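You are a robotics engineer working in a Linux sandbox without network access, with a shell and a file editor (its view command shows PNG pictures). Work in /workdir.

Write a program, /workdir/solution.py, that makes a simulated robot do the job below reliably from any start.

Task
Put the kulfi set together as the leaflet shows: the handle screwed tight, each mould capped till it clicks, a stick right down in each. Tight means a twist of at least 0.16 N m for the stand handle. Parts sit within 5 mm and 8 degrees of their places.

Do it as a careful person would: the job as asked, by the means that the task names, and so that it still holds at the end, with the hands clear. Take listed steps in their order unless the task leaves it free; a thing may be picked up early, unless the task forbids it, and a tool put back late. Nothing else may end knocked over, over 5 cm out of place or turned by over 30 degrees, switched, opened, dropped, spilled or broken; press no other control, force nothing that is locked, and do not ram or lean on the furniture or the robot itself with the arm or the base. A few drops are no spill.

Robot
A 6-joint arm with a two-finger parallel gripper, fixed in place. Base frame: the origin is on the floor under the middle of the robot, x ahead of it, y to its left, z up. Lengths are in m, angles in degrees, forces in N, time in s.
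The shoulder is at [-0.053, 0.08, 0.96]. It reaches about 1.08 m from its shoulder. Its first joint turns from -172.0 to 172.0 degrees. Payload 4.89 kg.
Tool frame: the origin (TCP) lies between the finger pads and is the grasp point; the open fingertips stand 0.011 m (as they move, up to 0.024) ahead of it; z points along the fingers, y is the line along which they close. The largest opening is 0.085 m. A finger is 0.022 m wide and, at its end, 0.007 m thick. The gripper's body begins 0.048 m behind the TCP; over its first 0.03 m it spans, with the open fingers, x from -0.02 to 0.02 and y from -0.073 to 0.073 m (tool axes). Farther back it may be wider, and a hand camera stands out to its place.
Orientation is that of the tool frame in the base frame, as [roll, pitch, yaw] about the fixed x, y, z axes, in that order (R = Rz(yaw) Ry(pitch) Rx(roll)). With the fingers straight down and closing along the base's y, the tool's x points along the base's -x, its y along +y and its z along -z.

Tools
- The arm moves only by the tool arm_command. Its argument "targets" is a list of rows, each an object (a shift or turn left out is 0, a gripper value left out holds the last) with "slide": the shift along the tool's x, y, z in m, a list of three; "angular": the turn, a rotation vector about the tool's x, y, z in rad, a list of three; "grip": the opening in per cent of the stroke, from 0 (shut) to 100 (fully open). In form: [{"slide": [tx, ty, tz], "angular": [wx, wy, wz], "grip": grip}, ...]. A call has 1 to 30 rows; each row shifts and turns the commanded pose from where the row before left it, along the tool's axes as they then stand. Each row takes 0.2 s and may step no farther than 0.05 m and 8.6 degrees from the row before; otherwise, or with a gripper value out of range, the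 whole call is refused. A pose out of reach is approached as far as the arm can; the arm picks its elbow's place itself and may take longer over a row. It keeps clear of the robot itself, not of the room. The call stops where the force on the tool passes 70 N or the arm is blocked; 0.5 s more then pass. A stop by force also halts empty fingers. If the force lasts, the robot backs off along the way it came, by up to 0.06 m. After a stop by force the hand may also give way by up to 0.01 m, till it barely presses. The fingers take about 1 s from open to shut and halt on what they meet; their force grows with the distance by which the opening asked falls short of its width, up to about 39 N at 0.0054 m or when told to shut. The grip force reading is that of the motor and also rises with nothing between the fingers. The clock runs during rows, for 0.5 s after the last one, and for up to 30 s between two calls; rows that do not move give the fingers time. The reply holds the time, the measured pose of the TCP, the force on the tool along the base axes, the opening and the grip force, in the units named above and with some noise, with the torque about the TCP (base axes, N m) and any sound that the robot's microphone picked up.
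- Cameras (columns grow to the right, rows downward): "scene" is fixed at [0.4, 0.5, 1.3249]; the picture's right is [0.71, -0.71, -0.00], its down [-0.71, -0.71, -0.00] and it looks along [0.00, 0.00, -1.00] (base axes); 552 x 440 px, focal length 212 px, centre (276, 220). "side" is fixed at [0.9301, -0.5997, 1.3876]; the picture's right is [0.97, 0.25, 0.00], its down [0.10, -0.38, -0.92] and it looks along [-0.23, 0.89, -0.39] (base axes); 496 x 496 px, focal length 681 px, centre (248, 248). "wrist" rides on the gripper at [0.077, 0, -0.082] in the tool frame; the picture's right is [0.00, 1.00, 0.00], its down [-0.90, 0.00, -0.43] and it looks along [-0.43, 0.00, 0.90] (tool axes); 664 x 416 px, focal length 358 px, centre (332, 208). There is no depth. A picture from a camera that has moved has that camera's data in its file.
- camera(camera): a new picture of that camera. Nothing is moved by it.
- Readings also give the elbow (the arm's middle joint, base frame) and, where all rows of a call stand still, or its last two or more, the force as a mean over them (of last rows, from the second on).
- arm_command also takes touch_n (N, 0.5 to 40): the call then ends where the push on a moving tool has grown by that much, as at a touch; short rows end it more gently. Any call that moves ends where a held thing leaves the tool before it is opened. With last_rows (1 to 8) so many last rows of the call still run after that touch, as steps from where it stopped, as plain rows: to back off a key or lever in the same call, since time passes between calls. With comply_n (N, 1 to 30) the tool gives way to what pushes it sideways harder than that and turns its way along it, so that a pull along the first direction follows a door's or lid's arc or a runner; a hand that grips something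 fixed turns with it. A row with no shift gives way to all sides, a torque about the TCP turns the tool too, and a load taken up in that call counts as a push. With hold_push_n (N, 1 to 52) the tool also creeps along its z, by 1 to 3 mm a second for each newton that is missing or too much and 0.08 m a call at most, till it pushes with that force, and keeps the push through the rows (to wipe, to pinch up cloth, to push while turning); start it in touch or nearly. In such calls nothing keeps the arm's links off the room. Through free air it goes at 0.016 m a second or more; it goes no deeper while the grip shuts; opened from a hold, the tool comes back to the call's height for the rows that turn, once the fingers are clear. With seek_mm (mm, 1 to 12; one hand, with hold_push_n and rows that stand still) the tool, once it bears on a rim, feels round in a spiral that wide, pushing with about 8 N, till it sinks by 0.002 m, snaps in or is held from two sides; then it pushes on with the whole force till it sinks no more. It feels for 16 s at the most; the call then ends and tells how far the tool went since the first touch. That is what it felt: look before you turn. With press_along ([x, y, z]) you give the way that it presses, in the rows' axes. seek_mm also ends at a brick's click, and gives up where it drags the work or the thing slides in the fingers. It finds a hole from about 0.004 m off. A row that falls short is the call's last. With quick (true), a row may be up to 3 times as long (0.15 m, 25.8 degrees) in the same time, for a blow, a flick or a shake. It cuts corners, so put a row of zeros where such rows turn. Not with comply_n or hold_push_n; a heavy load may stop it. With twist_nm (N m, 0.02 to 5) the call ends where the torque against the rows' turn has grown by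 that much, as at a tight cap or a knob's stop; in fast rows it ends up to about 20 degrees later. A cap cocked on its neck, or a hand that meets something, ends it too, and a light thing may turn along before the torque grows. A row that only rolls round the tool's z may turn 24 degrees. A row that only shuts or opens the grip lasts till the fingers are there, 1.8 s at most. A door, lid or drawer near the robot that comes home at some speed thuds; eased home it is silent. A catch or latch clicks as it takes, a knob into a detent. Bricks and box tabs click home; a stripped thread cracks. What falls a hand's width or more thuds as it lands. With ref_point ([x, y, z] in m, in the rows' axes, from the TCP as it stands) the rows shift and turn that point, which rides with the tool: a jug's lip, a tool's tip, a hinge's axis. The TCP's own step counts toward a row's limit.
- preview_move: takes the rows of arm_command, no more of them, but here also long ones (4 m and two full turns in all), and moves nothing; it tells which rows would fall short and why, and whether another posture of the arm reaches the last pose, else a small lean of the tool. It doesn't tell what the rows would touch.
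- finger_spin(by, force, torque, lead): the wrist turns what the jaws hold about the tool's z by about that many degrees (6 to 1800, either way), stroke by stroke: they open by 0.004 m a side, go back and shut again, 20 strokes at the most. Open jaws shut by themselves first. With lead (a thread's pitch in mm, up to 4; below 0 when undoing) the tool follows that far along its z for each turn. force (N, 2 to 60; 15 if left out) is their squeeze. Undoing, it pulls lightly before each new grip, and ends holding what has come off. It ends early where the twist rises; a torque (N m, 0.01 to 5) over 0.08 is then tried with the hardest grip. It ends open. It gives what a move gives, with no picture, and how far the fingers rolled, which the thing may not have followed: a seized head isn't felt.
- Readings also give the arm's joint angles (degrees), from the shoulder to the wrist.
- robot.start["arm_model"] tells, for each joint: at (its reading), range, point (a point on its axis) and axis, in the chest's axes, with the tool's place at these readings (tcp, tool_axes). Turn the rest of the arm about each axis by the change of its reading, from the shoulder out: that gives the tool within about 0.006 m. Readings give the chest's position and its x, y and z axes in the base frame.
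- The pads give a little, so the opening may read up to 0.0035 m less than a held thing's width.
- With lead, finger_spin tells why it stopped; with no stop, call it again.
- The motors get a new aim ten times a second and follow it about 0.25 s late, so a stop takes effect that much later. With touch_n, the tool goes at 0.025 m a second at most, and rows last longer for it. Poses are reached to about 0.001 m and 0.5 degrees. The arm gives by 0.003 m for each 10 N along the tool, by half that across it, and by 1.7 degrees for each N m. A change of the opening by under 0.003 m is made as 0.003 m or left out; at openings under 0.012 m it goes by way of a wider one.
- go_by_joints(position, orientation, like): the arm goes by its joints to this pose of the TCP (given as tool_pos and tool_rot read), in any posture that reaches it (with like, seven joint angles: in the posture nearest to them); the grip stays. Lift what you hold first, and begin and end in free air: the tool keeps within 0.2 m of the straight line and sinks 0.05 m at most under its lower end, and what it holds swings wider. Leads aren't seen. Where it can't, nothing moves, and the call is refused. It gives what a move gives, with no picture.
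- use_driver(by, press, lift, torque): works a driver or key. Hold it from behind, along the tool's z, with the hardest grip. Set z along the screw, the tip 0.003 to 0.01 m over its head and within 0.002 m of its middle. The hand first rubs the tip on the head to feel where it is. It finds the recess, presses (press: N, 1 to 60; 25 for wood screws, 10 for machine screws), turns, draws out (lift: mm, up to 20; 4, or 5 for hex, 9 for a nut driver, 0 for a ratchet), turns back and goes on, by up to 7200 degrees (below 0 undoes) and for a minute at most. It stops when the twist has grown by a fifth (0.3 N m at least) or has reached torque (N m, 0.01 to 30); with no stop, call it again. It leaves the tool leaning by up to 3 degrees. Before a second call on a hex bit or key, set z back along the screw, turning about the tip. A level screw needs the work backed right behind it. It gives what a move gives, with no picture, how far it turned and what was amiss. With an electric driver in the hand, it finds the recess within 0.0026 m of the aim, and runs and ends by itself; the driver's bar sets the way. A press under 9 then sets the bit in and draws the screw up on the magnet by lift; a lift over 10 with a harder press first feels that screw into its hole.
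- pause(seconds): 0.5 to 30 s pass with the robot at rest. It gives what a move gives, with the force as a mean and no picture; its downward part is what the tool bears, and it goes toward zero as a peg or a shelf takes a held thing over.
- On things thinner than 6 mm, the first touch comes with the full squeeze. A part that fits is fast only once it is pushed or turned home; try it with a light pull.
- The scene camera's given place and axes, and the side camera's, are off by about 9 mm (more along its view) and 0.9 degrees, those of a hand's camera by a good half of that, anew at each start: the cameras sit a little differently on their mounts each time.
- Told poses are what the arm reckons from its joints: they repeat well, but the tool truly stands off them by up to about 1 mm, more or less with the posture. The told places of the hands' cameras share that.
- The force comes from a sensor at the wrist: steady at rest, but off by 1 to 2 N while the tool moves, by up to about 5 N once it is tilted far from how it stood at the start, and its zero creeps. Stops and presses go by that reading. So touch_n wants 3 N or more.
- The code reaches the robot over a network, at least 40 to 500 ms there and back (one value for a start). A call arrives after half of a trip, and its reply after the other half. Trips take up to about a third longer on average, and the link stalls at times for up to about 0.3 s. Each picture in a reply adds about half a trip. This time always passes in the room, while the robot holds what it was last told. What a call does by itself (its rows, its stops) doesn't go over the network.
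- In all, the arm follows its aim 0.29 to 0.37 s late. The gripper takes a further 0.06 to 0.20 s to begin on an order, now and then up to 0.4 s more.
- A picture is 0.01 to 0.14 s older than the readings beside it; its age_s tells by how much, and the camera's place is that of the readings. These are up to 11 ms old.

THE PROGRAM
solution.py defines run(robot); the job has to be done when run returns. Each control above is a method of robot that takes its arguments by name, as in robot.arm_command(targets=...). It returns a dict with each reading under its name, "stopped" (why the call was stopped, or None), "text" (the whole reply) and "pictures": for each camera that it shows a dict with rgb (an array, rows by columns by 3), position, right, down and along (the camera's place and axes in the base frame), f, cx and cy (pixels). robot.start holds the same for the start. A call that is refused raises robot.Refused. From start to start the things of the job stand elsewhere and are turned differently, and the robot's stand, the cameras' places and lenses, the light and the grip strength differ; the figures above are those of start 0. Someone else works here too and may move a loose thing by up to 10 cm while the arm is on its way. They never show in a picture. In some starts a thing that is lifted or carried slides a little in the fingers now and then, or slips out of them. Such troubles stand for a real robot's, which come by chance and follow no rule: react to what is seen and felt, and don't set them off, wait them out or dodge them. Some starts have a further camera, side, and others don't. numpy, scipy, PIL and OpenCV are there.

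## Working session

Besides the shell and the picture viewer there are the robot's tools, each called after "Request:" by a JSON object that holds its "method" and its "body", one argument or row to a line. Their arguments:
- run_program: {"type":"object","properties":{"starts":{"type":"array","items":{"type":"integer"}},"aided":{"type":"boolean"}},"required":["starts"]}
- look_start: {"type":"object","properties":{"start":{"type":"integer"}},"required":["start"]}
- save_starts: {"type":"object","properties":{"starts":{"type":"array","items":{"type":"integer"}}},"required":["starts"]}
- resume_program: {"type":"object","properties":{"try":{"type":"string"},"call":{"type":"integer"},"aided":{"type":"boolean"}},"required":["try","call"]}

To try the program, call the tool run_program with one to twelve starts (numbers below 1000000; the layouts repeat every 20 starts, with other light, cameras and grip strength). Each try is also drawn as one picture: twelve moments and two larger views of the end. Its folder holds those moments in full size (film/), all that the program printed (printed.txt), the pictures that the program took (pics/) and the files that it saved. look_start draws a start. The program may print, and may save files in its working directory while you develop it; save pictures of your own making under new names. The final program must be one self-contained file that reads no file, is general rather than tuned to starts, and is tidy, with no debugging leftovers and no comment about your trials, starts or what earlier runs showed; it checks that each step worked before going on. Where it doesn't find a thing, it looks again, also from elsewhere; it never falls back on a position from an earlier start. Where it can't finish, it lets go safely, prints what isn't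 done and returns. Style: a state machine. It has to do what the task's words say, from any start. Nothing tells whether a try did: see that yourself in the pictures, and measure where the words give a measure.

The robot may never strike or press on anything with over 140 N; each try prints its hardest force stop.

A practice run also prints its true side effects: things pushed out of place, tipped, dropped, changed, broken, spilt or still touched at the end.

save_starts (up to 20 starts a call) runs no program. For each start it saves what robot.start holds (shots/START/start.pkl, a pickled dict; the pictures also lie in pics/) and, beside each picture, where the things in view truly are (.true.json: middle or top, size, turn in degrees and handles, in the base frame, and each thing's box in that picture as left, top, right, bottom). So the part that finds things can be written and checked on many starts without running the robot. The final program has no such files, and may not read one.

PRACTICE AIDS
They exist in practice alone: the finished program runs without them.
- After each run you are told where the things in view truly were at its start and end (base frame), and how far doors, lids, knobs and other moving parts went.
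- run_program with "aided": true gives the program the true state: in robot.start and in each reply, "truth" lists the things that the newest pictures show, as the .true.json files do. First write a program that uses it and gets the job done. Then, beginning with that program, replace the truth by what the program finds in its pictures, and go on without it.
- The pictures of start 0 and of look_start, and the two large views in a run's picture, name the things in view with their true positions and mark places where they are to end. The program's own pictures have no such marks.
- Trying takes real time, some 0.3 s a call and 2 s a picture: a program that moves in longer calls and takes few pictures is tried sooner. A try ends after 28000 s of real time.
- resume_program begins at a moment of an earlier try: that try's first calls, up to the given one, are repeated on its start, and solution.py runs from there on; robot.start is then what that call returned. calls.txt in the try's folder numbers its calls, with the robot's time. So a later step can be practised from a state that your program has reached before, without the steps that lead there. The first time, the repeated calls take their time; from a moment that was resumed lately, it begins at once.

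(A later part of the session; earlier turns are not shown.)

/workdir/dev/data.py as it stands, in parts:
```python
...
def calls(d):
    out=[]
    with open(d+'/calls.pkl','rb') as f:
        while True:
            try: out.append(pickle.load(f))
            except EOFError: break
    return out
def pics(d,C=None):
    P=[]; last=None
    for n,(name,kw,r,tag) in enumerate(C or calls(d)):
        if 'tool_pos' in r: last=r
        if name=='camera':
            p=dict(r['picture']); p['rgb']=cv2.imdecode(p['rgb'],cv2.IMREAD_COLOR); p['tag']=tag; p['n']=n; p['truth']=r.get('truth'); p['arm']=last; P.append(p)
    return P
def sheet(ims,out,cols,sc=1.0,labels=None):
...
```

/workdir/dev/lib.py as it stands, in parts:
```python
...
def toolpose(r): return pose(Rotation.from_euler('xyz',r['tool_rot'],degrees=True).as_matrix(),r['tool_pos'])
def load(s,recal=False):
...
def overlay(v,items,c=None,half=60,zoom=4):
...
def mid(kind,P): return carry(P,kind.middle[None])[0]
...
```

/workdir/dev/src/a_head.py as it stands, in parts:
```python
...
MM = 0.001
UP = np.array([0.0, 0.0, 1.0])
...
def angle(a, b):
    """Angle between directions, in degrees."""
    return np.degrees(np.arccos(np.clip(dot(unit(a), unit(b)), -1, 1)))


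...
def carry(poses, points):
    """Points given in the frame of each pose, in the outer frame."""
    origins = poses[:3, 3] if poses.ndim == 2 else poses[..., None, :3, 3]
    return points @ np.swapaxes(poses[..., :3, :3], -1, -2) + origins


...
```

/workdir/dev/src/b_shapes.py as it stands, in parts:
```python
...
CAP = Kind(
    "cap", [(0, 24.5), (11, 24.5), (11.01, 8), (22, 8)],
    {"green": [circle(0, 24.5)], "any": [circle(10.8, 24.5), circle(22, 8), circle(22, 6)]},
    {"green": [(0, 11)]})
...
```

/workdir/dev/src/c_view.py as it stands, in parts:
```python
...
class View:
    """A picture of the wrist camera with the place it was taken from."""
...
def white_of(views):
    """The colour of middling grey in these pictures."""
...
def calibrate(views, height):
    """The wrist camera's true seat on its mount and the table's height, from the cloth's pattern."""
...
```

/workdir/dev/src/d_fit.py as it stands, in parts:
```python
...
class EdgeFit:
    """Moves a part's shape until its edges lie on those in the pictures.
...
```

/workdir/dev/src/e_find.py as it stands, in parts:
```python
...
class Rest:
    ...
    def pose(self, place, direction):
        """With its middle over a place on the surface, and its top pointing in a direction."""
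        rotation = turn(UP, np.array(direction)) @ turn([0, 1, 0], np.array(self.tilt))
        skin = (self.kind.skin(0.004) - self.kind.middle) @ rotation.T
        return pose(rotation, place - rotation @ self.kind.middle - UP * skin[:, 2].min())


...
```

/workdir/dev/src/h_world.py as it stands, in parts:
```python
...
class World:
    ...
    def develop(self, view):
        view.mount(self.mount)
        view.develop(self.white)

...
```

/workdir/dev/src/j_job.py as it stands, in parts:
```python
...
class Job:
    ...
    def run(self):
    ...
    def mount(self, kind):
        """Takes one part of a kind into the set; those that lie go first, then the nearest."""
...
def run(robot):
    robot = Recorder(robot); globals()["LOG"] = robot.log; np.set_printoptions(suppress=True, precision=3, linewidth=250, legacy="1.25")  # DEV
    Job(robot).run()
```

```bash
cd /workdir/runs/011_start120; grep '^   #' log.txt | cut -c1-200 | awk '/STATE/{s=$3} !(s=="RECOVER" && /refit/)' | sed -n 1,110p
```

```text
   # STATE SURVEY
   # busy [-22.606  -4.56   13.447  31.402  49.406  67.395  85.463] [ 3.462  3.984  9.073  9.321 10.174  8.49   5.749]
   # calibrated 0.7600964725152809 [ 5.132  3.22  -8.201]
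   # search stand 1 [(0.16, 0, array([0.582, 0.656, 0.797]))]
   # refit plate 0 18 0.03497063880103116 [ 1.018  2.925 -1.038] [  0.02    0.052 -46.578]
   # search plate 1 [(0.25, 10, array([0.22 , 0.87 , 0.786]))]
   # search handle 1 [(0.11, 89, array([0.403, 0.799, 0.782]))]
   # search mould 6 [(0.14, 0, array([0.824, 0.371, 0.805])), (0.14, 0, array([0.706, 0.271, 0.805])), (0.14, 0, array([0.755, 0.323, 0.805])), (0.13, 0, array([0.759, 0.22 , 0.805])), (0.11, 0, array
   # search cap 6 [(0.15, 4, array([0.599, 0.373, 0.78 ])), (0.14, 4, array([0.652, 0.322, 0.78 ])), (0.13, 4, array([0.648, 0.425, 0.779])), (0.13, 3, array([0.702, 0.374, 0.779])), (0.12, 3, array([
   # search stick 6 [(0.17, 0, array([0.306, 0.684, 0.83 ])), (0.16, 0, array([0.364, 0.739, 0.83 ])), (0.15, 0, array([0.332, 0.657, 0.83 ])), (0.13, 0, array([0.39 , 0.712, 0.83 ])), (0.11, 0, array
   # refit stand 0 3 0.5786805542521187 [ 0.071  0.192 -0.473] [-0.041  0.032 -3.173]
   # STATE PLATE
   # refit plate None 2 0.6668692861175085 [ 0.133  0.643 -1.081] [ 0.182  0.216 -0.061]
   # way plate [0.22  0.87  0.785] cost 1.3431885462895041 slot 0 width 0.032 pitch 10.000000000000012 tilts [1.0596282003975834, 10.000000000000012]
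   # refit plate None 1 0.6486675480909906 [ 0.023 -0.237 -0.127] [-0.051  0.039  0.009]
   # reached plate [0.829 0.102 0.213]
   # held plate 0.5969963453561737 0.5966448784949474 [-0.856  0.212  0.19 ] [ 0.086  0.16  -0.06 ]
   # refit stand 0 1 0.5120682514306508 [0.256 0.249 0.037] [-0.018  0.001 -0.002]
   # lowered plate (0, 0) 5.0 True [ 0.04   0.248 -0.212]
   # refit plate 0 1 0.5779932558401877 [ 0.142 -0.184 -0.223] [ 0.047  0.009 -0.083]
   # STATE HANDLE
   # refit handle None 2 0.38048969500654356 [ 0.593 -3.421 -2.536] [-0.904 -0.774  0.021]
   # way handle [0.404 0.795 0.78 ] cost 4.138172751095778 slot 0 width 0.0096 pitch 70.00000000000001 tilts [17.904305578110773, 70.00000000000001]
   # refit handle None 1 0.44381515971340124 [-0.212 -0.759 -0.133] [ 0.127 -0.225 -0.004]
   # reached handle [-0.203  0.625  1.531]
   # held handle 0.5022802726103777 0.49886651153407946 [ 0.746 -0.186 -0.777] [-0.662  0.609  0.216]
   # refit plate 0 1 0.7030470658253243 [ 0.158  0.068 -0.196] [-0.036 -0.047 -0.01 ]
   # lowered handle (0, 0) 5.0 False [0.143 0.168 3.899]
   # SETBACK nothing bore the handle where it should rest
   # STATE RECOVER
   # held handle 0.450162636260445 0.45102455731020835 [ 0.435  0.396 -1.887] [ 0.62   3.203 -0.179]
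   # lowered handle (0, 0) 5.0 True [0.032 0.29  0.852]
   # STATE HANDLE
   # refit handle None 2 0.374897497912634 [-0.055  0.536 -1.21 ] [-0.93   0.244  0.04 ]
   # way handle [0.404 0.795 0.78 ] cost 4.212134093476515 slot 0 width 0.0096 pitch 70.00000000000001 tilts [18.011161125264884, 70.00000000000001]
   # refit handle None 1 0.43980563313904497 [ 0.726  0.157 -0.417] [ 0.055 -0.452 -0.002]
   # reached handle [-0.773  0.194  1.601]
   # held handle 0.4387417657666772 0.43663031050228246 [0.615 0.273 0.169] [-0.455 -0.129  0.149]
   # refit plate 0 1 0.5486073549844203 [ 0.358 -0.193 -0.094] [ 0.014 -0.045  0.991]
   # lowered handle (0, 0) 5.0 True [-0.804  0.477 -0.505]
   # refit handle 0 1 0.5139852978485425 [-0.444  0.325  0.022] [ 0.034  0.114 -0.   ]
   # STATE TIGHTEN
   # refit handle 0 1 0.5703606951300065 [-0.523 -0.162 -0.101] [ 0.014 -0.002  0.   ]
   # reached handle [0.327 0.182 0.335]
   # rolled 1411.0 None
   # STATE MOULD
   # refit mould None 2 0.5053965730760523 [-0.098 -0.1    1.122] [-0.137  1.373  0.022]
   # way mould [0.935 0.358 0.776] cost 8.806640481953956 slot None width 0.042 pitch 110.0 tilts [25.622229477123785, 25.999999999999996]
   # refit mould None 1 0.5726820964189028 [-0.211  0.045  0.213] [-0.025 -0.182  0.002]
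   # reached mould [-0.453 -0.001  0.441]
   # held mould 0.5646433236068853 0.5654618160583017 [-0.017  0.142 -1.021] [0.147 0.661 0.053]
   # lowered mould (0, 0) 5.0 True [ 0.233  0.142 -0.677]
   # refit plate 0 3 0.5838818368307821 [-0.223  0.103  0.182] [-0.191 -0.064 -1.   ]
   # refit mould None 3 None [0. 0. 0.] [0. 0. 0.]
   # refit mould None 3 None [0. 0. 0.] [0. 0. 0.]
   # refit mould None 3 None [0. 0. 0.] [0. 0. 0.]
   # refit mould None 3 None [0. 0. 0.] [0. 0. 0.]
   # refit mould None 3 None [0. 0. 0.] [0. 0. 0.]
   # refit mould None 3 0.5158455297721178 [ 0.683 -0.248  0.548] [-0.037  0.269  0.004]
   # refit cap None 3 0.6596687042635695 [0.061 0.495 0.133] [ 0.733  0.432 -0.001]
   # refit cap None 3 0.764635637295649 [0.301 0.724 1.636] [-1.842 -0.904  0.043]
   # refit cap None 3 0.6048053514046587 [-0.411  0.375  0.198] [ 1.449  0.27  -0.032]
   # refit cap None 3 0.6315314674294099 [-0.349  0.505  0.126] [ 1.057  0.244 -0.018]
   # refit cap None 3 None [0. 0. 0.] [0. 0. 0.]
   # refit cap None 3 0.7540514656090338 [-0.505 -0.096  0.841] [ 1.026 -0.347 -0.056]
   # refit stick None 3 None [0. 0. 0.] [0. 0. 0.]
   # refit stick None 3 None [0. 0. 0.] [0. 0. 0.]
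   # refit stick None 3 None [0. 0. 0.] [0. 0. 0.]
   # refit stick None 3 None [0. 0. 0.] [0. 0. 0.]
   # refit stick None 3 None [0. 0. 0.] [0. 0. 0.]
   # refit stick None 3 None [0. 0. 0.] [0. 0. 0.]
   # STATE MOULD
   # refit mould None 2 0.4873482430243648 [-0.114 -0.296  0.175] [-0.317  0.559  0.033]
   # way mould [0.515 0.484 0.776] cost 2.630250374420575 slot 5 width 0.042 pitch 34.999999999999986 tilts [49.6847160562419, 34.99999999999998]
   # refit mould None 1 0.4233818771158297 [-0.34   0.635 -0.497] [ 0.451 -0.861 -0.042]
   # reached mould [ 0.244  0.495 -0.248]
   # held mould 0.6595203344202585 0.66059347508707 [ 0.782 -1.093 -0.859] [-0.654  0.365  0.751]
   # refit plate 0 1 0.5742243284637111 [-0.236 -0.193 -0.174] [ 0.103  0.102 -0.016]
   # lowered mould (0, 0) 5.0 True [ 0.03  -0.157 -0.132]
   # refit mould 5 1 0.7039727688215984 [0.797 0.154 0.125] [-0.009  0.002 -0.   ]
   # STATE MOULD
   # way mould [0.824 0.371 0.805] cost 1.8744355713747078 slot 3 width 0.042 pitch 4.999999999999919 tilts [5.377707621702416, 4.999999999999919]
   # refit mould None 1 0.74280154207149 [ 0.007 -0.05   0.002] [-0.208  0.033  0.001]
   # reached mould [-0.603  0.357  0.257]
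   # held mould 0.6831482929463462 0.6833631224164145 [ 0.786 -0.737 -0.132] [-0.513  0.698  0.219]
   # refit plate 0 1 0.6016746427959625 [ 0.197  0.234 -0.062] [ 0.006 -0.003  0.074]
   # lowered mould (0, 0) 5.0 True [-0.013  0.017 -0.168]
   # refit mould 3 1 0.6903853612588517 [-0.222 -0.743 -0.119] [-0.005 -0.05  -0.   ]
   # STATE MOULD
   # way mould [0.755 0.323 0.805] cost 2.4358834528656015 slot 2 width 0.042 pitch 9.999999999999975 tilts [9.866566583971194, 9.999999999999975]
   # refit mould None 1 0.7492414614571982 [0.736 0.011 0.183] [ 0.113 -0.429 -0.001]
   # reached mould [-0.002  0.408 -0.63 ]
   # held mould 0.7338670375213403 0.7372339210167549 [ 0.122  0.275 -0.18 ] [ 0.206  0.331 -0.312]
   # refit plate 0 1 0.5662685598118689 [-0.114  0.253 -0.038] [-0.026 -0.04  -0.069]
   # lowered mould (0, 0) 5.0 True [0.529 0.131 0.069]
   # refit mould 2 1 0.7300898776850135 [ 0.103  0.04  -0.03 ] [ 0.021 -0.053  0.   ]
   # STATE MOULD
   # way mould [0.706 0.271 0.805] cost 0.8682271937663302 slot 1 width 0.042 pitch 4.999999999999992 tilts [5.081026922790762, 4.999999999999992]
   # refit mould None 1 0.7377161461210032 [ 0.55  -0.658  0.01 ] [-0.478 -0.385  0.001]
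   # reached mould [-0.15   0.487 -0.065]
   # held mould 0.7014047656087784 0.7044046568353867 [ 1.472 -0.453 -0.413] [-0.239  0.555  0.152]
   # refit plate 0 1 0.5999229164614291 [ 0.144 -0.014 -0.009] [ 0.052  0.037 -0.022]
   # lowered mould (0, 0) 5.0 True [0.25  0.399 0.085]
   # refit mould 1 1 0.7170647358501375 [-0.116  0.277  0.125] [ 0.008 -0.044  0.   ]
   # STATE MOULD
   # way mould [0.816 0.248 0.805] cost 1.9025900047923272 slot 4 width 0.042 pitch 0.0 tilts [0.17153261014908713, 0.0]
   # refit mould None 1 0.7040691787008687 [ 0.727 -0.596 -0.011] [-0.495 -0.524 -0.004]
   # reached mould [0.101 0.152 0.421]
   # held mould 0.7307844944226118 0.7414382805556845 [ 1.138  0.706 -0.394] [ 0.612  0.944 -0.085]
   # refit plate 0 1 0.6046562925857272 [ 0.113 -0.229 -0.015] [ 0.052 -0.039 -0.14 ]
```

```bash
cd /workdir/runs/011_start120; grep -n -B7 -A3 "SETBACK nothing" log.txt | cut -c1-250; grep -A14 "STATE TIGHTEN" log.txt | cut -c1-260; grep -A16 -m1 "STATE CAP" log.txt | cut -c1-220; cd /workdir/dev; python - <<'E'
from data import *
d='/workdir/runs/011_start120'; P=pics(d)
print([p['n'] for p in P][:40])
sheet([p['rgb'] for p in P[:18]],'/workdir/v/s.png',5,0.45,[p['n'] for p in P])
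E
```

```text
107-82 arm_command 24  [0.5662, 0.6528, 0.8958] j6 16.3 F [-7.0, 1.5, 2.4] Mz -0.35 g 0.0108 30.5 t 174.5  
108-83 camera 
109-   # held handle 0.5022802726103777 0.49886651153407946 [ 0.746 -0.186 -0.777] [-0.662  0.609  0.216]
110-   # refit plate 0 1 0.7030470658253243 [ 0.158  0.068 -0.196] [-0.036 -0.047 -0.01 ]
111-84 arm_command 3  [0.566, 0.6561, 0.8821] j6 26.3 F [-6.4, 0.7, 1.5] Mz -0.02 g 0.0108 30.7 t 176.6  
112-85 arm_command 6 {'touch_n': 5.0} [0.5666, 0.6561, 0.8724] j6 26.4 F [-9.4, -1.7, 0.5] Mz -0.08 g 0.0108 30.5 t 178.7  
113-   # lowered handle (0, 0) 5.0 False [0.143 0.168 3.899]
114:   # SETBACK nothing bore the handle where it should rest
115-   # STATE RECOVER
116-86 arm_command 3  [0.5662, 0.6564, 0.8712] j6 26.3 F [-6.6, 0.8, 1.6] Mz -0.05 g 0.0108 30.5 t 180.2  
117-87 arm_command 3  [0.5673, 0.6559, 0.9153] j6 26.3 F [-6.7, 0.9, 1.1] Mz -0.06 g 0.0108 30.5 t 181.8  
   # STATE TIGHTEN
124 arm_command 4  [0.5821, 0.596, 0.9722] j6 141.1 F [-2.7, 4.5, 5.7] Mz -0.42 g 0.0204 0.1 t 251.8  
125 arm_command 20  [0.5823, 0.6564, 0.9723] j6 -0.3 F [0.4, -0.1, -0.1] Mz -0.01 g 0.0204 0.0 t 256.7  
126 arm_command 1  [0.5822, 0.6564, 0.9722] j6 -0.3 F [0.1, -0.1, -0.4] Mz 0.0 g 0.0364 0.0 t 258.1  
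127 camera 
   # refit handle 0 1 0.5703606951300065 [-0.523 -0.162 -0.101] [ 0.014 -0.002  0.   ]
128 arm_command 11 {'touch_n': 4} [0.582, 0.6565, 0.9274] j6 -0.3 F [0.7, 0.4, 0.4] Mz 0.02 g 0.0364 0.2 t 261.7  
   # reached handle [0.327 0.182 0.335]
129 finger_spin 0 {'by': 720, 'force': 15, 'torque': 0.25, 'lead': 1.25} [0.5814, 0.6565, 0.9253] j6 0.3 F [0.4, 0.1, 0.3] Mz 0.01 g 0.0416 0.1 t 314.5  
130 finger_spin 0 {'by': 720, 'force': 15, 'torque': 0.25, 'lead': 1.25} [0.582, 0.6568, 0.9243] j6 -6.1 F [0.3, 0.7, 0.3] Mz -0.01 g 0.0416 0.1 t 375.7 the twist at the wrist rose to the torque asked for 
131 arm_command 4  [0.582, 0.6568, 0.969] j6 -6.1 F [0.5, 0.6, -0.7] Mz -0.02 g 0.0416 0.1 t 377.4  
   # rolled 1411.0 None
   # STATE MOULD
132 arm_command 13  [0.9161, 0.3537, 0.9691] j6 -60.1 F [-1.4, 0.8, 0.6] Mz -0.02 g 0.0416 0.0 t 380.9  
133 arm_command 4  [0.9159, 0.3533, 0.8999] j6 -60.0 F [-1.4, 0.3, 0.4] Mz -0.02 g 0.0416 0.0 t 382.5  
   # STATE CAP
   # way cap [0.698 0.477 0.78 ] cost 1.2707469161110476 slot 2 width 0.016 pitch 4.999999999999919 tilts [7.94845338807529, 4.999999999999919]
253 arm_command 3  [0.5832, 0.5904, 0.9388] j6 8.7 F [-0.4, 0.2, 0.1] Mz -0.04 g 0.0516 0.0 t 605.3  
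254 arm_command 5  [0.6885, 0.4737, 0.9391] j6 3.3 F [-0.8, 0.7, 0.3] Mz -0.02 g 0.0516 0.0 t 607.1  
255 arm_command 1  [0.6885, 0.4738, 0.9392] j6 3.3 F [-0.7, 0.7, 0.2] Mz -0.02 g 0.0256 0.0 t 608.6  
256 arm_command 4  [0.6884, 0.4739, 0.8511] j6 3.3 F [-0.8, 0.6, 0.6] Mz -0.03 g 0.0256 0.0 t 610.2  
257 camera 
   # refit cap None 1 0.6304909029501653 [ 0.121  0.183 -0.149] [-0.061  1.003 -0.006]
258 arm_command 11 {'touch_n': 4} [0.695, 0.476, 0.8064] j6 3.1 F [-0.9, 0.4, 0.8] Mz -0.02 g 0.0256 0.1 t 613.8  
   # reached cap [-0.372  0.097 -0.207]
259 arm_command 1  [0.695, 0.4759, 0.8066] j6 3.1 F [-1.0, 0.3, 0.9] Mz -0.01 g 0.0148 30.4 t 615.4  
260 arm_command 3  [0.6949, 0.4759, 0.8268] j6 3.1 F [-0.9, 0.7, 0.0] Mz -0.04 g 0.0148 30.9 t 616.9  
261 arm_command 4  [0.6951, 0.4762, 0.9395] j6 3.1 F [-0.9, 0.5, 0.2] Mz -0.03 g 0.0148 30.5 t 618.6  
262 arm_command 7  [0.637, 0.6878, 0.9396] j6 -7.2 F [-0.7, 0.6, 0.5] Mz -0.04 g 0.0148 30.5 t 621.0  
263 camera 
   # held cap 0.46202225870598396 0.5629552032636491 [-1.322 -0.481  2.629] [-0.084  0.034 -0.602]
   # refit mould 2 1 0.6783688896732546 [ 0.126 -0.045 -0.044] [ 0.064 -0.016 -0.   ]
[3, 5, 7, 9, 11, 13, 15, 17, 19, 21, 23, 25, 27, 29, 31, 33, 35, 37, 40, 43, 46, 49, 52, 56, 62, 67, 70, 73, 77, 83, 90, 97, 99, 102, 105, 108, 112, 118, 123, 127]
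```

View /workdir/v/s.png

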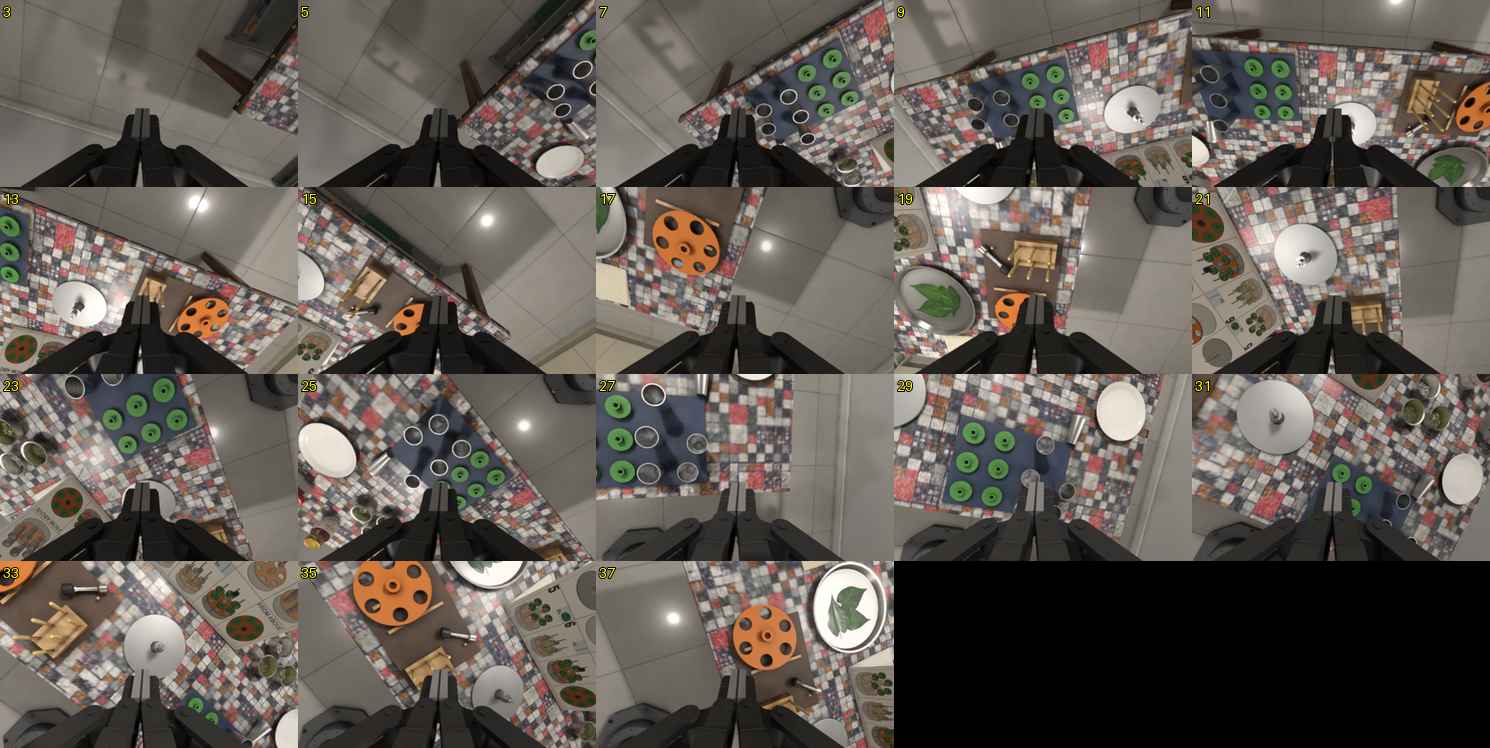

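```bash
cd /workdir/runs/011_start120; sed -n '/^115 /,/^123 /p' log.txt | cut -c1-260;  sed -n '/^263 /,/^285 /p' log.txt | cut -c1-230; sed -n 84,87p calls.txt | cut -c1-300; cd /workdir/dev; python - <<'E'
from data import *
d='/workdir/runs/011_start120'; C=calls(d)
for n in (84,85,86):
    print([np.round(r['slide'],4).tolist() for r in C[n][1]['targets']],C[n][2]['tool_rot'],C[n][2]['moment'],C[n][2]['joint angles'],[ (t['centre'],t['tilt']) for t in C[n][2].get('truth',[]) if 'handle' in t['name']], C[n][2].keys())
P={p['n']:p for p in pics(d,C)}; ns=[83,118,263]+[n for n in P if n>263][:3]
sheet([P[n]['rgb'] for n in ns],'/workdir/v/s.png',3,0.7,ns)
E
```

```text
115 arm_command 3  [0.411, 0.7955, 0.8185] j6 54.4 F [-2.3, 0.3, -0.9] Mz -0.01 g 0.0104 31.2 t 236.8  
116 arm_command 3  [0.4107, 0.7952, 0.8977] j6 54.4 F [-1.9, 0.5, -0.8] Mz -0.02 g 0.0104 30.9 t 238.3  
117 arm_command 17  [0.5826, 0.6375, 0.8978] j6 145.1 F [-3.1, 4.1, 5.4] Mz -0.47 g 0.0104 30.9 t 242.6  
118 camera 
   # held handle 0.4387417657666772 0.43663031050228246 [0.615 0.273 0.169] [-0.455 -0.129  0.149]
   # refit plate 0 1 0.5486073549844203 [ 0.358 -0.193 -0.094] [ 0.014 -0.045  0.991]
119 arm_command 2  [0.5823, 0.6376, 0.8836] j6 145.4 F [-2.8, 4.5, 5.3] Mz -0.42 g 0.0104 31.1 t 244.5  
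120 arm_command 6 {'touch_n': 5.0} [0.5819, 0.6378, 0.8686] j6 145.6 F [-3.2, 4.6, 6.6] Mz -0.4 g 0.0104 30.5 t 246.4 stopped in row 6: the force on the tool changed by as much as was asked; the commanded pose now lies on the ro 
   # lowered handle (0, 0) 5.0 True [-0.804  0.477 -0.505]
121 arm_command 1  [0.5819, 0.6378, 0.8686] j6 145.6 F [-2.6, 4.3, 6.2] Mz -0.38 g 0.0204 0.0 t 247.8  
122 arm_command 4  [0.5823, 0.5955, 0.8839] j6 141.2 F [-2.6, 4.4, 6.3] Mz -0.39 g 0.0204 0.0 t 249.5  
123 camera 
263 camera 
   # held cap 0.46202225870598396 0.5629552032636491 [-1.322 -0.481  2.629] [-0.084  0.034 -0.602]
   # refit mould 2 1 0.6783688896732546 [ 0.126 -0.045 -0.044] [ 0.064 -0.016 -0.   ]
264 arm_command 3  [0.6366, 0.6868, 0.8877] j6 -7.2 F [-0.7, 0.8, 0.6] Mz -0.04 g 0.0148 30.7 t 623.1  
265 arm_command 6 {'touch_n': 5.0} [0.6369, 0.6872, 0.8741] j6 -7.2 F [-0.8, 0.8, 1.5] Mz -0.03 g 0.0148 31.1 t 625.1 stopped in row 6: the force on the tool changed by as much as was asked; the commanded pose now lies on the ro 
   # lowered cap (0, 0) 5.0 True [0.431 0.333 0.426]
266 arm_command 3  [0.6372, 0.6874, 0.8738] j6 -7.2 F [-1.3, 0.7, 7.4] Mz -0.03 g 0.0148 30.6 t 626.5  
267 arm_command 3  [0.6377, 0.6878, 0.8733] j6 -7.2 F [-1.7, 0.3, 12.3] Mz -0.04 g 0.0148 30.6 t 628.0  
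268 arm_command 3  [0.6378, 0.6879, 0.8732] j6 -7.2 F [-2.1, -0.3, 17.1] Mz -0.03 g 0.0148 30.9 t 629.4  
269 arm_command 3  [0.6377, 0.6877, 0.8731] j6 -7.2 F [-1.7, 0.4, 21.2] Mz -0.04 g 0.0148 30.8 t 630.9  
270 arm_command 3  [0.6384, 0.6885, 0.8731] j6 -7.2 F [-2.4, 0.4, 24.6] Mz -0.05 g 0.0148 30.8 t 632.3  
271 arm_command 3  [0.6388, 0.6887, 0.8708] j6 -7.2 F [-2.5, -0.2, 26.1] Mz -0.04 g 0.0148 30.8 t 633.8  snap
272 arm_command 5  [0.6372, 0.6868, 0.8728] j6 -7.2 F [-0.7, 0.9, 0.1] Mz -0.05 g 0.0148 30.5 t 635.6  
273 arm_command 1  [0.6372, 0.6869, 0.8729] j6 -7.2 F [-0.7, 1.0, 0.4] Mz -0.05 g 0.0252 0.2 t 636.9  
274 arm_command 4  [0.6343, 0.6841, 0.9182] j6 -7.2 F [-0.4, 0.6, 0.2] Mz -0.05 g 0.0252 0.0 t 638.6  
275 camera 
   # refit cap 2 1 0.5611999651558239 [-0.992 -1.519  0.075] [ 0.011 -0.058 -0.   ]
   # STATE CAP
   # way cap [0.648 0.425 0.779] cost 0.9409473870375774 slot 3 width 0.016 pitch 4.999999999999919 tilts [5.986557132279363, 4.999999999999919]
276 arm_command 9  [0.6412, 0.4236, 0.9173] j6 1.4 F [-0.5, 0.9, 0.1] Mz -0.04 g 0.0252 0.0 t 642.2  
277 arm_command 4  [0.6411, 0.4234, 0.8506] j6 1.4 F [-0.6, 0.5, 0.8] Mz -0.02 g 0.0248 0.0 t 643.9  
278 camera 
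   # refit cap None 1 0.6734888035005832 [ 0.147 -0.189 -0.009] [ 0.284 -0.085 -0.006]
279 arm_command 11 {'touch_n': 4} [0.6464, 0.4241, 0.8057] j6 1.2 F [-0.7, 0.7, 0.6] Mz -0.03 g 0.0248 0.0 t 647.4  
   # reached cap [ 0.39  -0.028 -0.155]
280 arm_command 1  [0.6464, 0.4241, 0.8059] j6 1.2 F [-0.7, 0.6, 0.9] Mz -0.02 g 0.0148 30.4 t 649.1  
281 arm_command 3  [0.6466, 0.424, 0.8256] j6 1.2 F [-0.5, 0.3, 0.1] Mz -0.04 g 0.0148 30.3 t 650.6  
282 arm_command 5  [0.646, 0.4242, 0.9837] j6 1.2 F [-0.4, 0.3, 0.1] Mz -0.01 g 0.0148 30.5 t 652.7  
283 arm_command 9  [0.5801, 0.7197, 0.9835] j6 -15.4 F [-0.5, 0.8, 0.6] Mz -0.05 g 0.0148 30.7 t 655.3  
284 arm_command 3  [0.5806, 0.7199, 0.9383] j6 -15.4 F [-0.3, 0.7, 0.7] Mz -0.02 g 0.0148 30.9 t 656.7  
285 camera 
84 176.6 s arm_command
85 178.7 s arm_command
86 180.2 s arm_command
87 181.8 s arm_command
[[0.0063, 0.0015, 0.0028], [0.0063, 0.0015, 0.0026], [0.0, 0.0, 0.0]] [178.2, 70.7, 178.6] [-0.02, 0.03, -0.02] [56.1, 61.8, 0.0, 74.6, 194.6, 141.1, 26.3] [([0.582, 0.656, 0.889], 1)] dict_keys(['stopped', 'time', 'tool_pos', 'tool_rot', 'wrist_force', 'moment', 'finger_gap', 'grasp_force', 'joint angles', 'elbow', "joints allow a turn about the tool's z of", 'chest position', 'chest axes', 'truth'])
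[[0.0041, -0.0001, 0.0015], [0.0041, -0.0001, 0.0015], [0.0041, -0.0001, 0.0015], [0.0041, -0.0001, 0.0015], [0.0041, -0.0001, 0.0015], [-0.0, 0.0, -0.0]] [175.9, 71.1, 176.5] [-0.12, 0.18, -0.08] [56.1, 63.3, 0.0, 73.9, 196.1, 141.1, 26.4] [([0.584, 0.656, 0.879], 3)] dict_keys(['stopped', 'time', 'tool_pos', 'tool_rot', 'wrist_force', 'moment', 'finger_gap', 'grasp_force', 'joint angles', 'elbow', "joints allow a turn about the tool's z of", 'the wrist leant on something, up to 41 N', 'chest position', 'chest axes', 'hardest press of base, trunk or arm so far', 'truth'])
[[-0.0047, 0.0001, -0.0017], [-0.0047, 0.0001, -0.0017], [0.0, 0.0, 0.0]] [177.9, 70.8, 178.4] [-0.04, 0.02, -0.05] [56.1, 63.0, 0.0, 74.1, 195.5, 141.1, 26.3] [([0.584, 0.657, 0.878], 3)] dict_keys(['stopped', 'time', 'tool_pos', 'tool_rot', 'wrist_force', 'moment', 'finger_gap', 'grasp_force', 'joint angles', 'elbow', "joints allow a turn about the tool's z of", 'the wrist leant on something, up to 48 N', 'chest position', 'chest axes', 'hardest press of base, trunk or arm so far', 'truth'])
```

View /workdir/v/s.png

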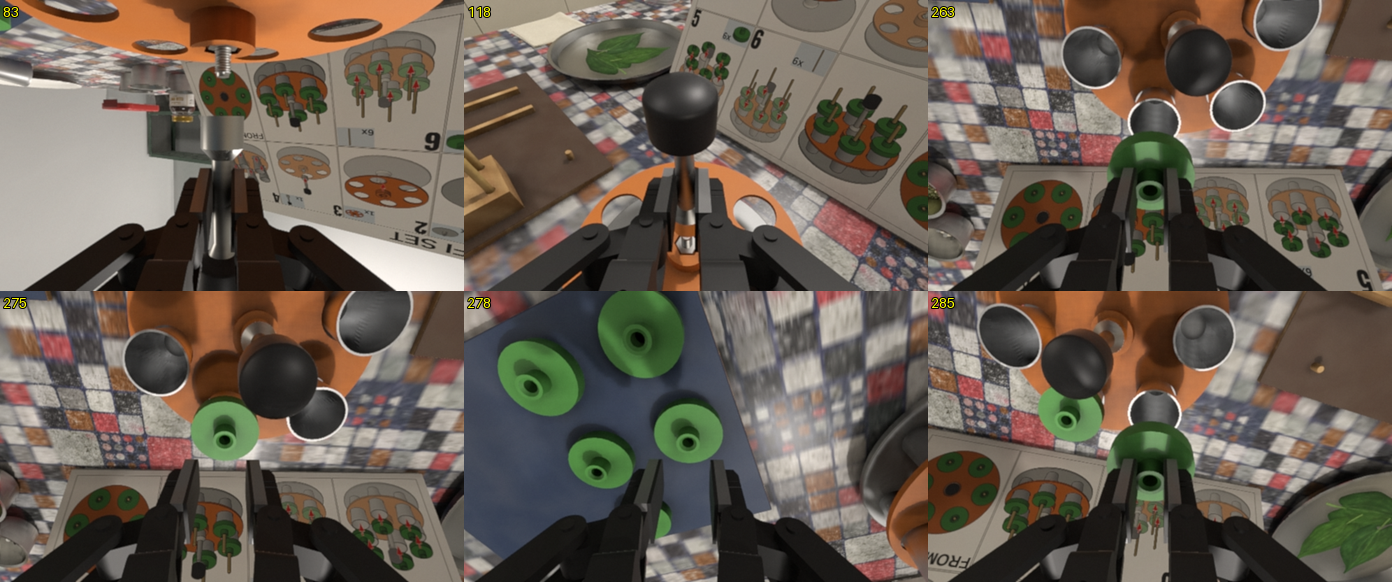

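```bash
cd /workdir/runs/011_start120; grep -E "held cap|lowered cap|refit cap [0-9]|snap|way cap" log.txt | cut -c1-170 | head -34; grep -B9 -m1 "SETBACK the fingers did not" log.txt | cut -c1-200; cd /workdir/dev; python - <<'E'
from data import *
d='/workdir/runs/011_start120'; C=calls(d)
n=[i for i,c in enumerate(C) if c[0]=='arm_command' and c[2]['grasp_force']>20 and i>280 and not 0.013<c[2]['finger_gap']<0.017][0]
P=pics(d,C); P=[p for p in P if p['n']>n-22][:6]
sheet([p['rgb'] for p in P],'/workdir/v/s.png',3,0.7,[p['n'] for p in P])
print({k for c in C for k in c[2]})
E
```

```text
   # way cap [0.698 0.477 0.78 ] cost 1.2707469161110476 slot 2 width 0.016 pitch 4.999999999999919 tilts [7.94845338807529, 4.999999999999919]
   # held cap 0.46202225870598396 0.5629552032636491 [-1.322 -0.481  2.629] [-0.084  0.034 -0.602]
   # lowered cap (0, 0) 5.0 True [0.431 0.333 0.426]
271 arm_command 3  [0.6388, 0.6887, 0.8708] j6 -7.2 F [-2.5, -0.2, 26.1] Mz -0.04 g 0.0148 30.8 t 633.8  snap
   # refit cap 2 1 0.5611999651558239 [-0.992 -1.519  0.075] [ 0.011 -0.058 -0.   ]
   # way cap [0.648 0.425 0.779] cost 0.9409473870375774 slot 3 width 0.016 pitch 4.999999999999919 tilts [5.986557132279363, 4.999999999999919]
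   # held cap 0.5621899664495451 0.591944297438718 [-0.171 -0.203  0.842] [-0.007 -0.051  0.003]
   # lowered cap (0, 0) 5.0 True [0.357 0.428 1.702]
290 arm_command 3  [0.5809, 0.7204, 0.8724] j6 -15.4 F [-2.1, -0.4, 16.6] Mz -0.04 g 0.0148 30.3 t 664.9  snap
   # refit cap 3 1 0.5409152926925436 [-0.28  -0.679  0.117] [ 0.025 -0.059 -0.   ]
   # way cap [0.599 0.374 0.78 ] cost 0.8102249490444333 slot 1 width 0.016 pitch 0.0 tilts [1.0656018370424447, 0.0]
   # way cap [0.599 0.373 0.78 ] cost 0.9470435597026357 slot 1 width 0.016 pitch 4.999999999999919 tilts [3.9178776242219753, 4.999999999999992]
   # way cap [0.599 0.373 0.78 ] cost 0.9527136835671872 slot 1 width 0.016 pitch 4.999999999999919 tilts [6.07675982312385, 4.999999999999919]
   # way cap [0.599 0.373 0.78 ] cost 1.362510529479003 slot 1 width 0.016 pitch 9.999999999999975 tilts [8.90605495402528, 9.999999999999975]
   # way cap [0.599 0.373 0.78 ] cost 1.3695471411330542 slot 1 width 0.016 pitch 9.999999999999975 tilts [11.066696422226935, 9.999999999999975]
   # way cap [0.599 0.373 0.78 ] cost 2.0157511859889317 slot 1 width 0.016 pitch 14.999999999999996 tilts [13.902698406241191, 14.999999999999996]
   # way cap [0.599 0.373 0.78 ] cost 2.020827468085773 slot 1 width 0.016 pitch 15.000000000000018 tilts [16.062849843323242, 15.000000000000018]
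   # way cap [0.599 0.373 0.78 ] cost 0.8099943364878242 slot 1 width 0.016 pitch 0.0 tilts [1.175108602581969, 0.0]
296 arm_command 10  [0.5974, 0.3733, 0.9462] j6 -0.9 F [-0.3, 0.7, 0.2] Mz -0.02 g 0.0252 0.1 t 674.3  
297 arm_command 5  [0.5974, 0.3738, 0.8491] j6 -0.9 F [0.0, 0.6, 0.4] Mz 0.0 g 0.0252 0.0 t 676.2  
298 camera 
   # refit cap None 1 0.6834093845327657 [ 0.098 -0.335  0.001] [ 0.297 -0.165 -0.005]
299 arm_command 10 {'touch_n': 4} [0.5973, 0.3736, 0.8048] j6 -0.9 F [-0.4, 0.3, 0.5] Mz -0.01 g 0.0252 0.1 t 679.6  
   # reached cap [-0.851  0.232 -0.486]
300 arm_command 1  [0.598, 0.373, 0.8048] j6 -1.0 F [-0.2, 0.6, 0.7] Mz -0.01 g 0.0 24.6 t 681.0  
301 arm_command 1  [0.598, 0.373, 0.8048] j6 -1.0 F [-0.1, 0.6, 0.7] Mz -0.02 g 0.0248 0.0 t 683.0  
302 arm_command 4  [0.5971, 0.3736, 0.8499] j6 -0.9 F [-0.1, 0.5, 0.0] Mz -0.03 g 0.0248 0.0 t 684.7  
   # SETBACK the fingers did not close on the cap as they should
{'text', 'stopped in row 6', 'truth', 'stopped in row 11', 'stopped in row 12', 'stopped in row 10', 'mean force', 'picture', 'heard', 'the wrist leant on something, up to 48 N', 'elbow', 'wrist_force', 'hardest press of base, trunk or arm so far', 'strokes', 'grasp_force', 'stopped in row 5', 'tool_rot', 'joint angles', "joints allow a turn about the tool's z of", 'fingers rolled', 'stopped', 'arm_model', 'chest position', 'tool_pos', 'moment', 'the wrist leant on something, up to 6 N', 'finger_gap', 'the wrist leant on something, up to 41 N', 'time', 'taken', 'chest axes'}
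```

View /workdir/v/s.png

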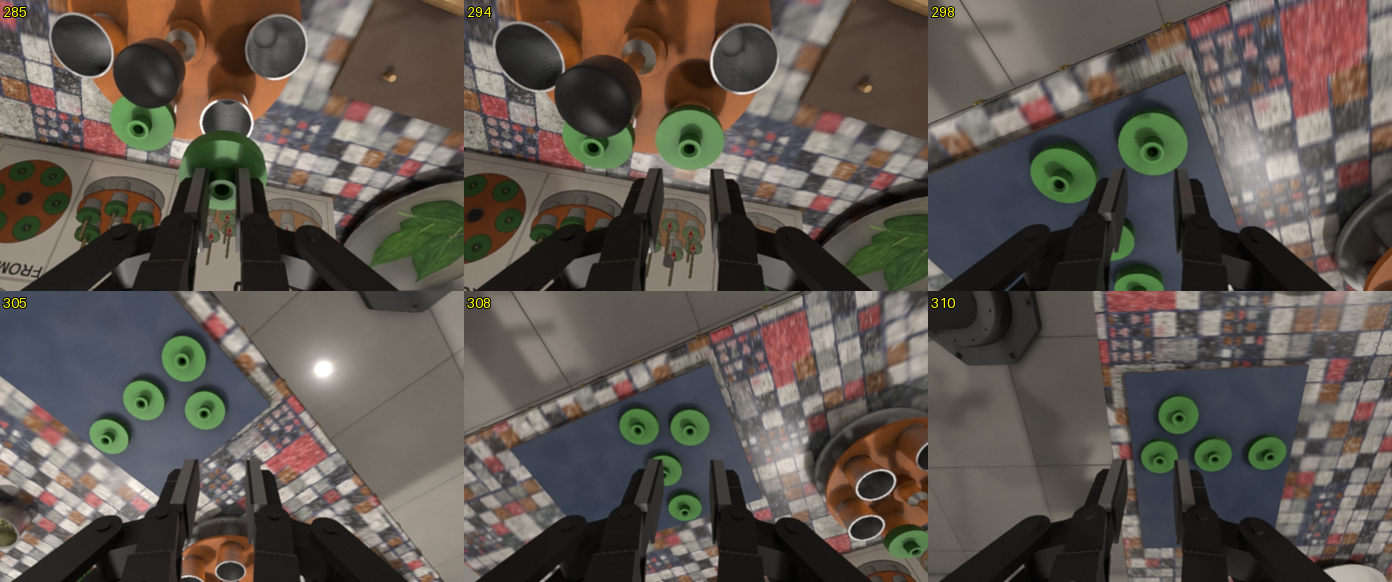

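```bash
cd /workdir/runs/011_start120; awk '/SETBACK the fingers did not/{n++} n==1' log.txt | grep -v "refit stick\|refit mould" | cut -c1-200 | head -40
```

```text
   # SETBACK the fingers did not close on the cap as they should
   # STATE RECOVER
303 arm_command 5  [0.5968, 0.3735, 0.9806] j6 -1.0 F [-0.2, 0.8, 0.3] Mz -0.03 g 0.0248 0.1 t 686.6  
304 arm_command 10  [0.5996, 0.3516, 0.9806] j6 -71.9 F [-0.3, 1.0, 0.4] Mz -0.02 g 0.0248 0.0 t 689.5  
305 camera 
306 arm_command 2  [0.5996, 0.3517, 0.9807] j6 -71.8 F [-0.3, 1.1, 0.3] Mz -0.01 g 0.0248 0.0 t 691.3  
307 arm_command 10  [0.5781, 0.3652, 0.9808] j6 0.3 F [0.3, 0.4, -0.1] Mz -0.03 g 0.0248 0.0 t 694.2  
308 camera 
309 arm_command 10  [0.584, 0.3896, 0.9806] j6 71.9 F [-0.1, 0.6, 0.3] Mz -0.03 g 0.0248 0.1 t 697.6  
310 camera 
   # refit plate 0 3 0.43475924267544586 [-0.164 -0.48   0.667] [-0.023  0.04  -0.283]
   # refit cap None 3 0.041581673598400454 [-5.54  -0.357 -3.166] [-0.203  0.76  -0.048]
   # refit cap None 3 0.6207985846488394 [ 0.309 -0.12  -1.06 ] [ 2.356 -0.271 -0.088]
   # refit cap None 3 0.5959345637480502 [ 0.288  0.135 -0.017] [ 0.613 -1.538 -0.007]
   # refit cap None 3 0.5736815759108901 [ 0.142  0.152 -0.464] [ 0.843  0.277 -0.034]
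   # STATE CAP
   # way cap [0.599 0.373 0.78 ] cost 0.9470435597026357 slot 1 width 0.016 pitch 4.999999999999919 tilts [3.9178776242219753, 4.999999999999992]
311 arm_command 10  [0.6025, 0.3751, 0.9807] j6 4.7 F [-0.1, 0.4, 0.0] Mz -0.03 g 0.0248 0.1 t 701.7  
312 arm_command 6  [0.603, 0.3754, 0.8512] j6 4.8 F [0.4, 0.6, 0.5] Mz -0.01 g 0.0248 0.1 t 703.8  
313 camera 
   # refit cap None 1 0.05156770687530954 [2.983 1.024 0.036] [ 0.008 -0.049  0.004]
314 arm_command 11 {'touch_n': 4} [0.6006, 0.3745, 0.8065] j6 4.8 F [0.2, 0.6, 0.4] Mz -0.01 g 0.0248 0.0 t 707.3  
   # reached cap [0.446 0.471 0.308]
315 arm_command 1  [0.6006, 0.3745, 0.8065] j6 4.8 F [0.3, 0.6, 0.3] Mz 0.0 g 0.0 25.1 t 708.8  
316 arm_command 1  [0.6006, 0.3745, 0.8065] j6 4.8 F [0.3, 0.6, 0.4] Mz -0.01 g 0.0248 0.1 t 710.2  
317 arm_command 4  [0.6026, 0.3756, 0.8508] j6 4.8 F [0.5, 0.4, -0.3] Mz -0.02 g 0.0248 0.0 t 711.8  
```

```bash
cd /workdir/dev; ls -l --time-style=full-iso /workdir/runs/011_start120/{log.txt,film.png} | cut -c30-; cat >> lib.py <<'E'
def run_views(d,recal=False):
    d=sorted(glob.glob(f'/workdir/runs/{d}*'))[0]; C=calls(d); V=[]
    for p in pics(d,C):
        v=View(p,toolpose(p['arm']),p['arm']['finger_gap']); v.n=p['n']; v.truth=p['truth']; v.arm=p['arm']; V.append(v)
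    f=d+'/cal.pkl'
    if recal or not os.path.exists(f): pickle.dump(calibrate(V[:18],0.76),open(f,'wb'))
    M,h=pickle.load(open(f,'rb')); W=white_of(V[:18])
    for v in V: v.mount(M); v.develop(W)
    return {v.n:v for v in V},h,C
E
cat > t17.py <<'E'
from lib import *
V,h,C=run_views('011'); ims=[]
for n in (263,285):
    v=V[n]; P=pose(np.eye(3),carry(v.tool,np.array([0,0,0.0244]))-0.0132*UP)
    Q,s=EdgeFit(CAP,[v],(3,1,3,1,3,0),v.tool[:3,:3],pivot=UP*0.016).run(P); print(s,(Q-P)[:3,3]/MM,angle(Q[:3,2],UP))
    ims+=[overlay(v,[],mid(CAP,Q),35,6),overlay(v,[(CAP,Q)],mid(CAP,Q),35,6)]
for n,c in ((294,[0.581,0.721,0.834]),(298,[0.599,0.374,0.768])):
    v=V[n]; P=pose(np.eye(3),np.array(c))
    Q,s=EdgeFit(CAP,[v],(2,2,2,0.2,0.2,0),np.eye(3)).run(P); print(s,(Q-P)[:3,3]/MM)
    ims+=[overlay(v,[],mid(CAP,Q),35,6),overlay(v,[(CAP,Q)],mid(CAP,Q),35,6)]
sheet(ims,'/workdir/v/s.png',4,0.85)
E
python t17.py
```

```text
198 1970-01-01 00:00:00.000000000 +0000 /workdir/runs/011_start120/film.png
763 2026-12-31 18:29:33.214839838 +0000 /workdir/runs/011_start120/log.txt
0.5834211458699793 [ 1.573  1.003 -2.292] 0.39046332465182343
0.5842026869798155 [ 0.41   0.198 -1.568] 0.15312817714252824
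0.5512340298340099 [ 0.222 -0.536  0.299]
0.6565156670263744 [-0.526 -0.715  1.143]
```

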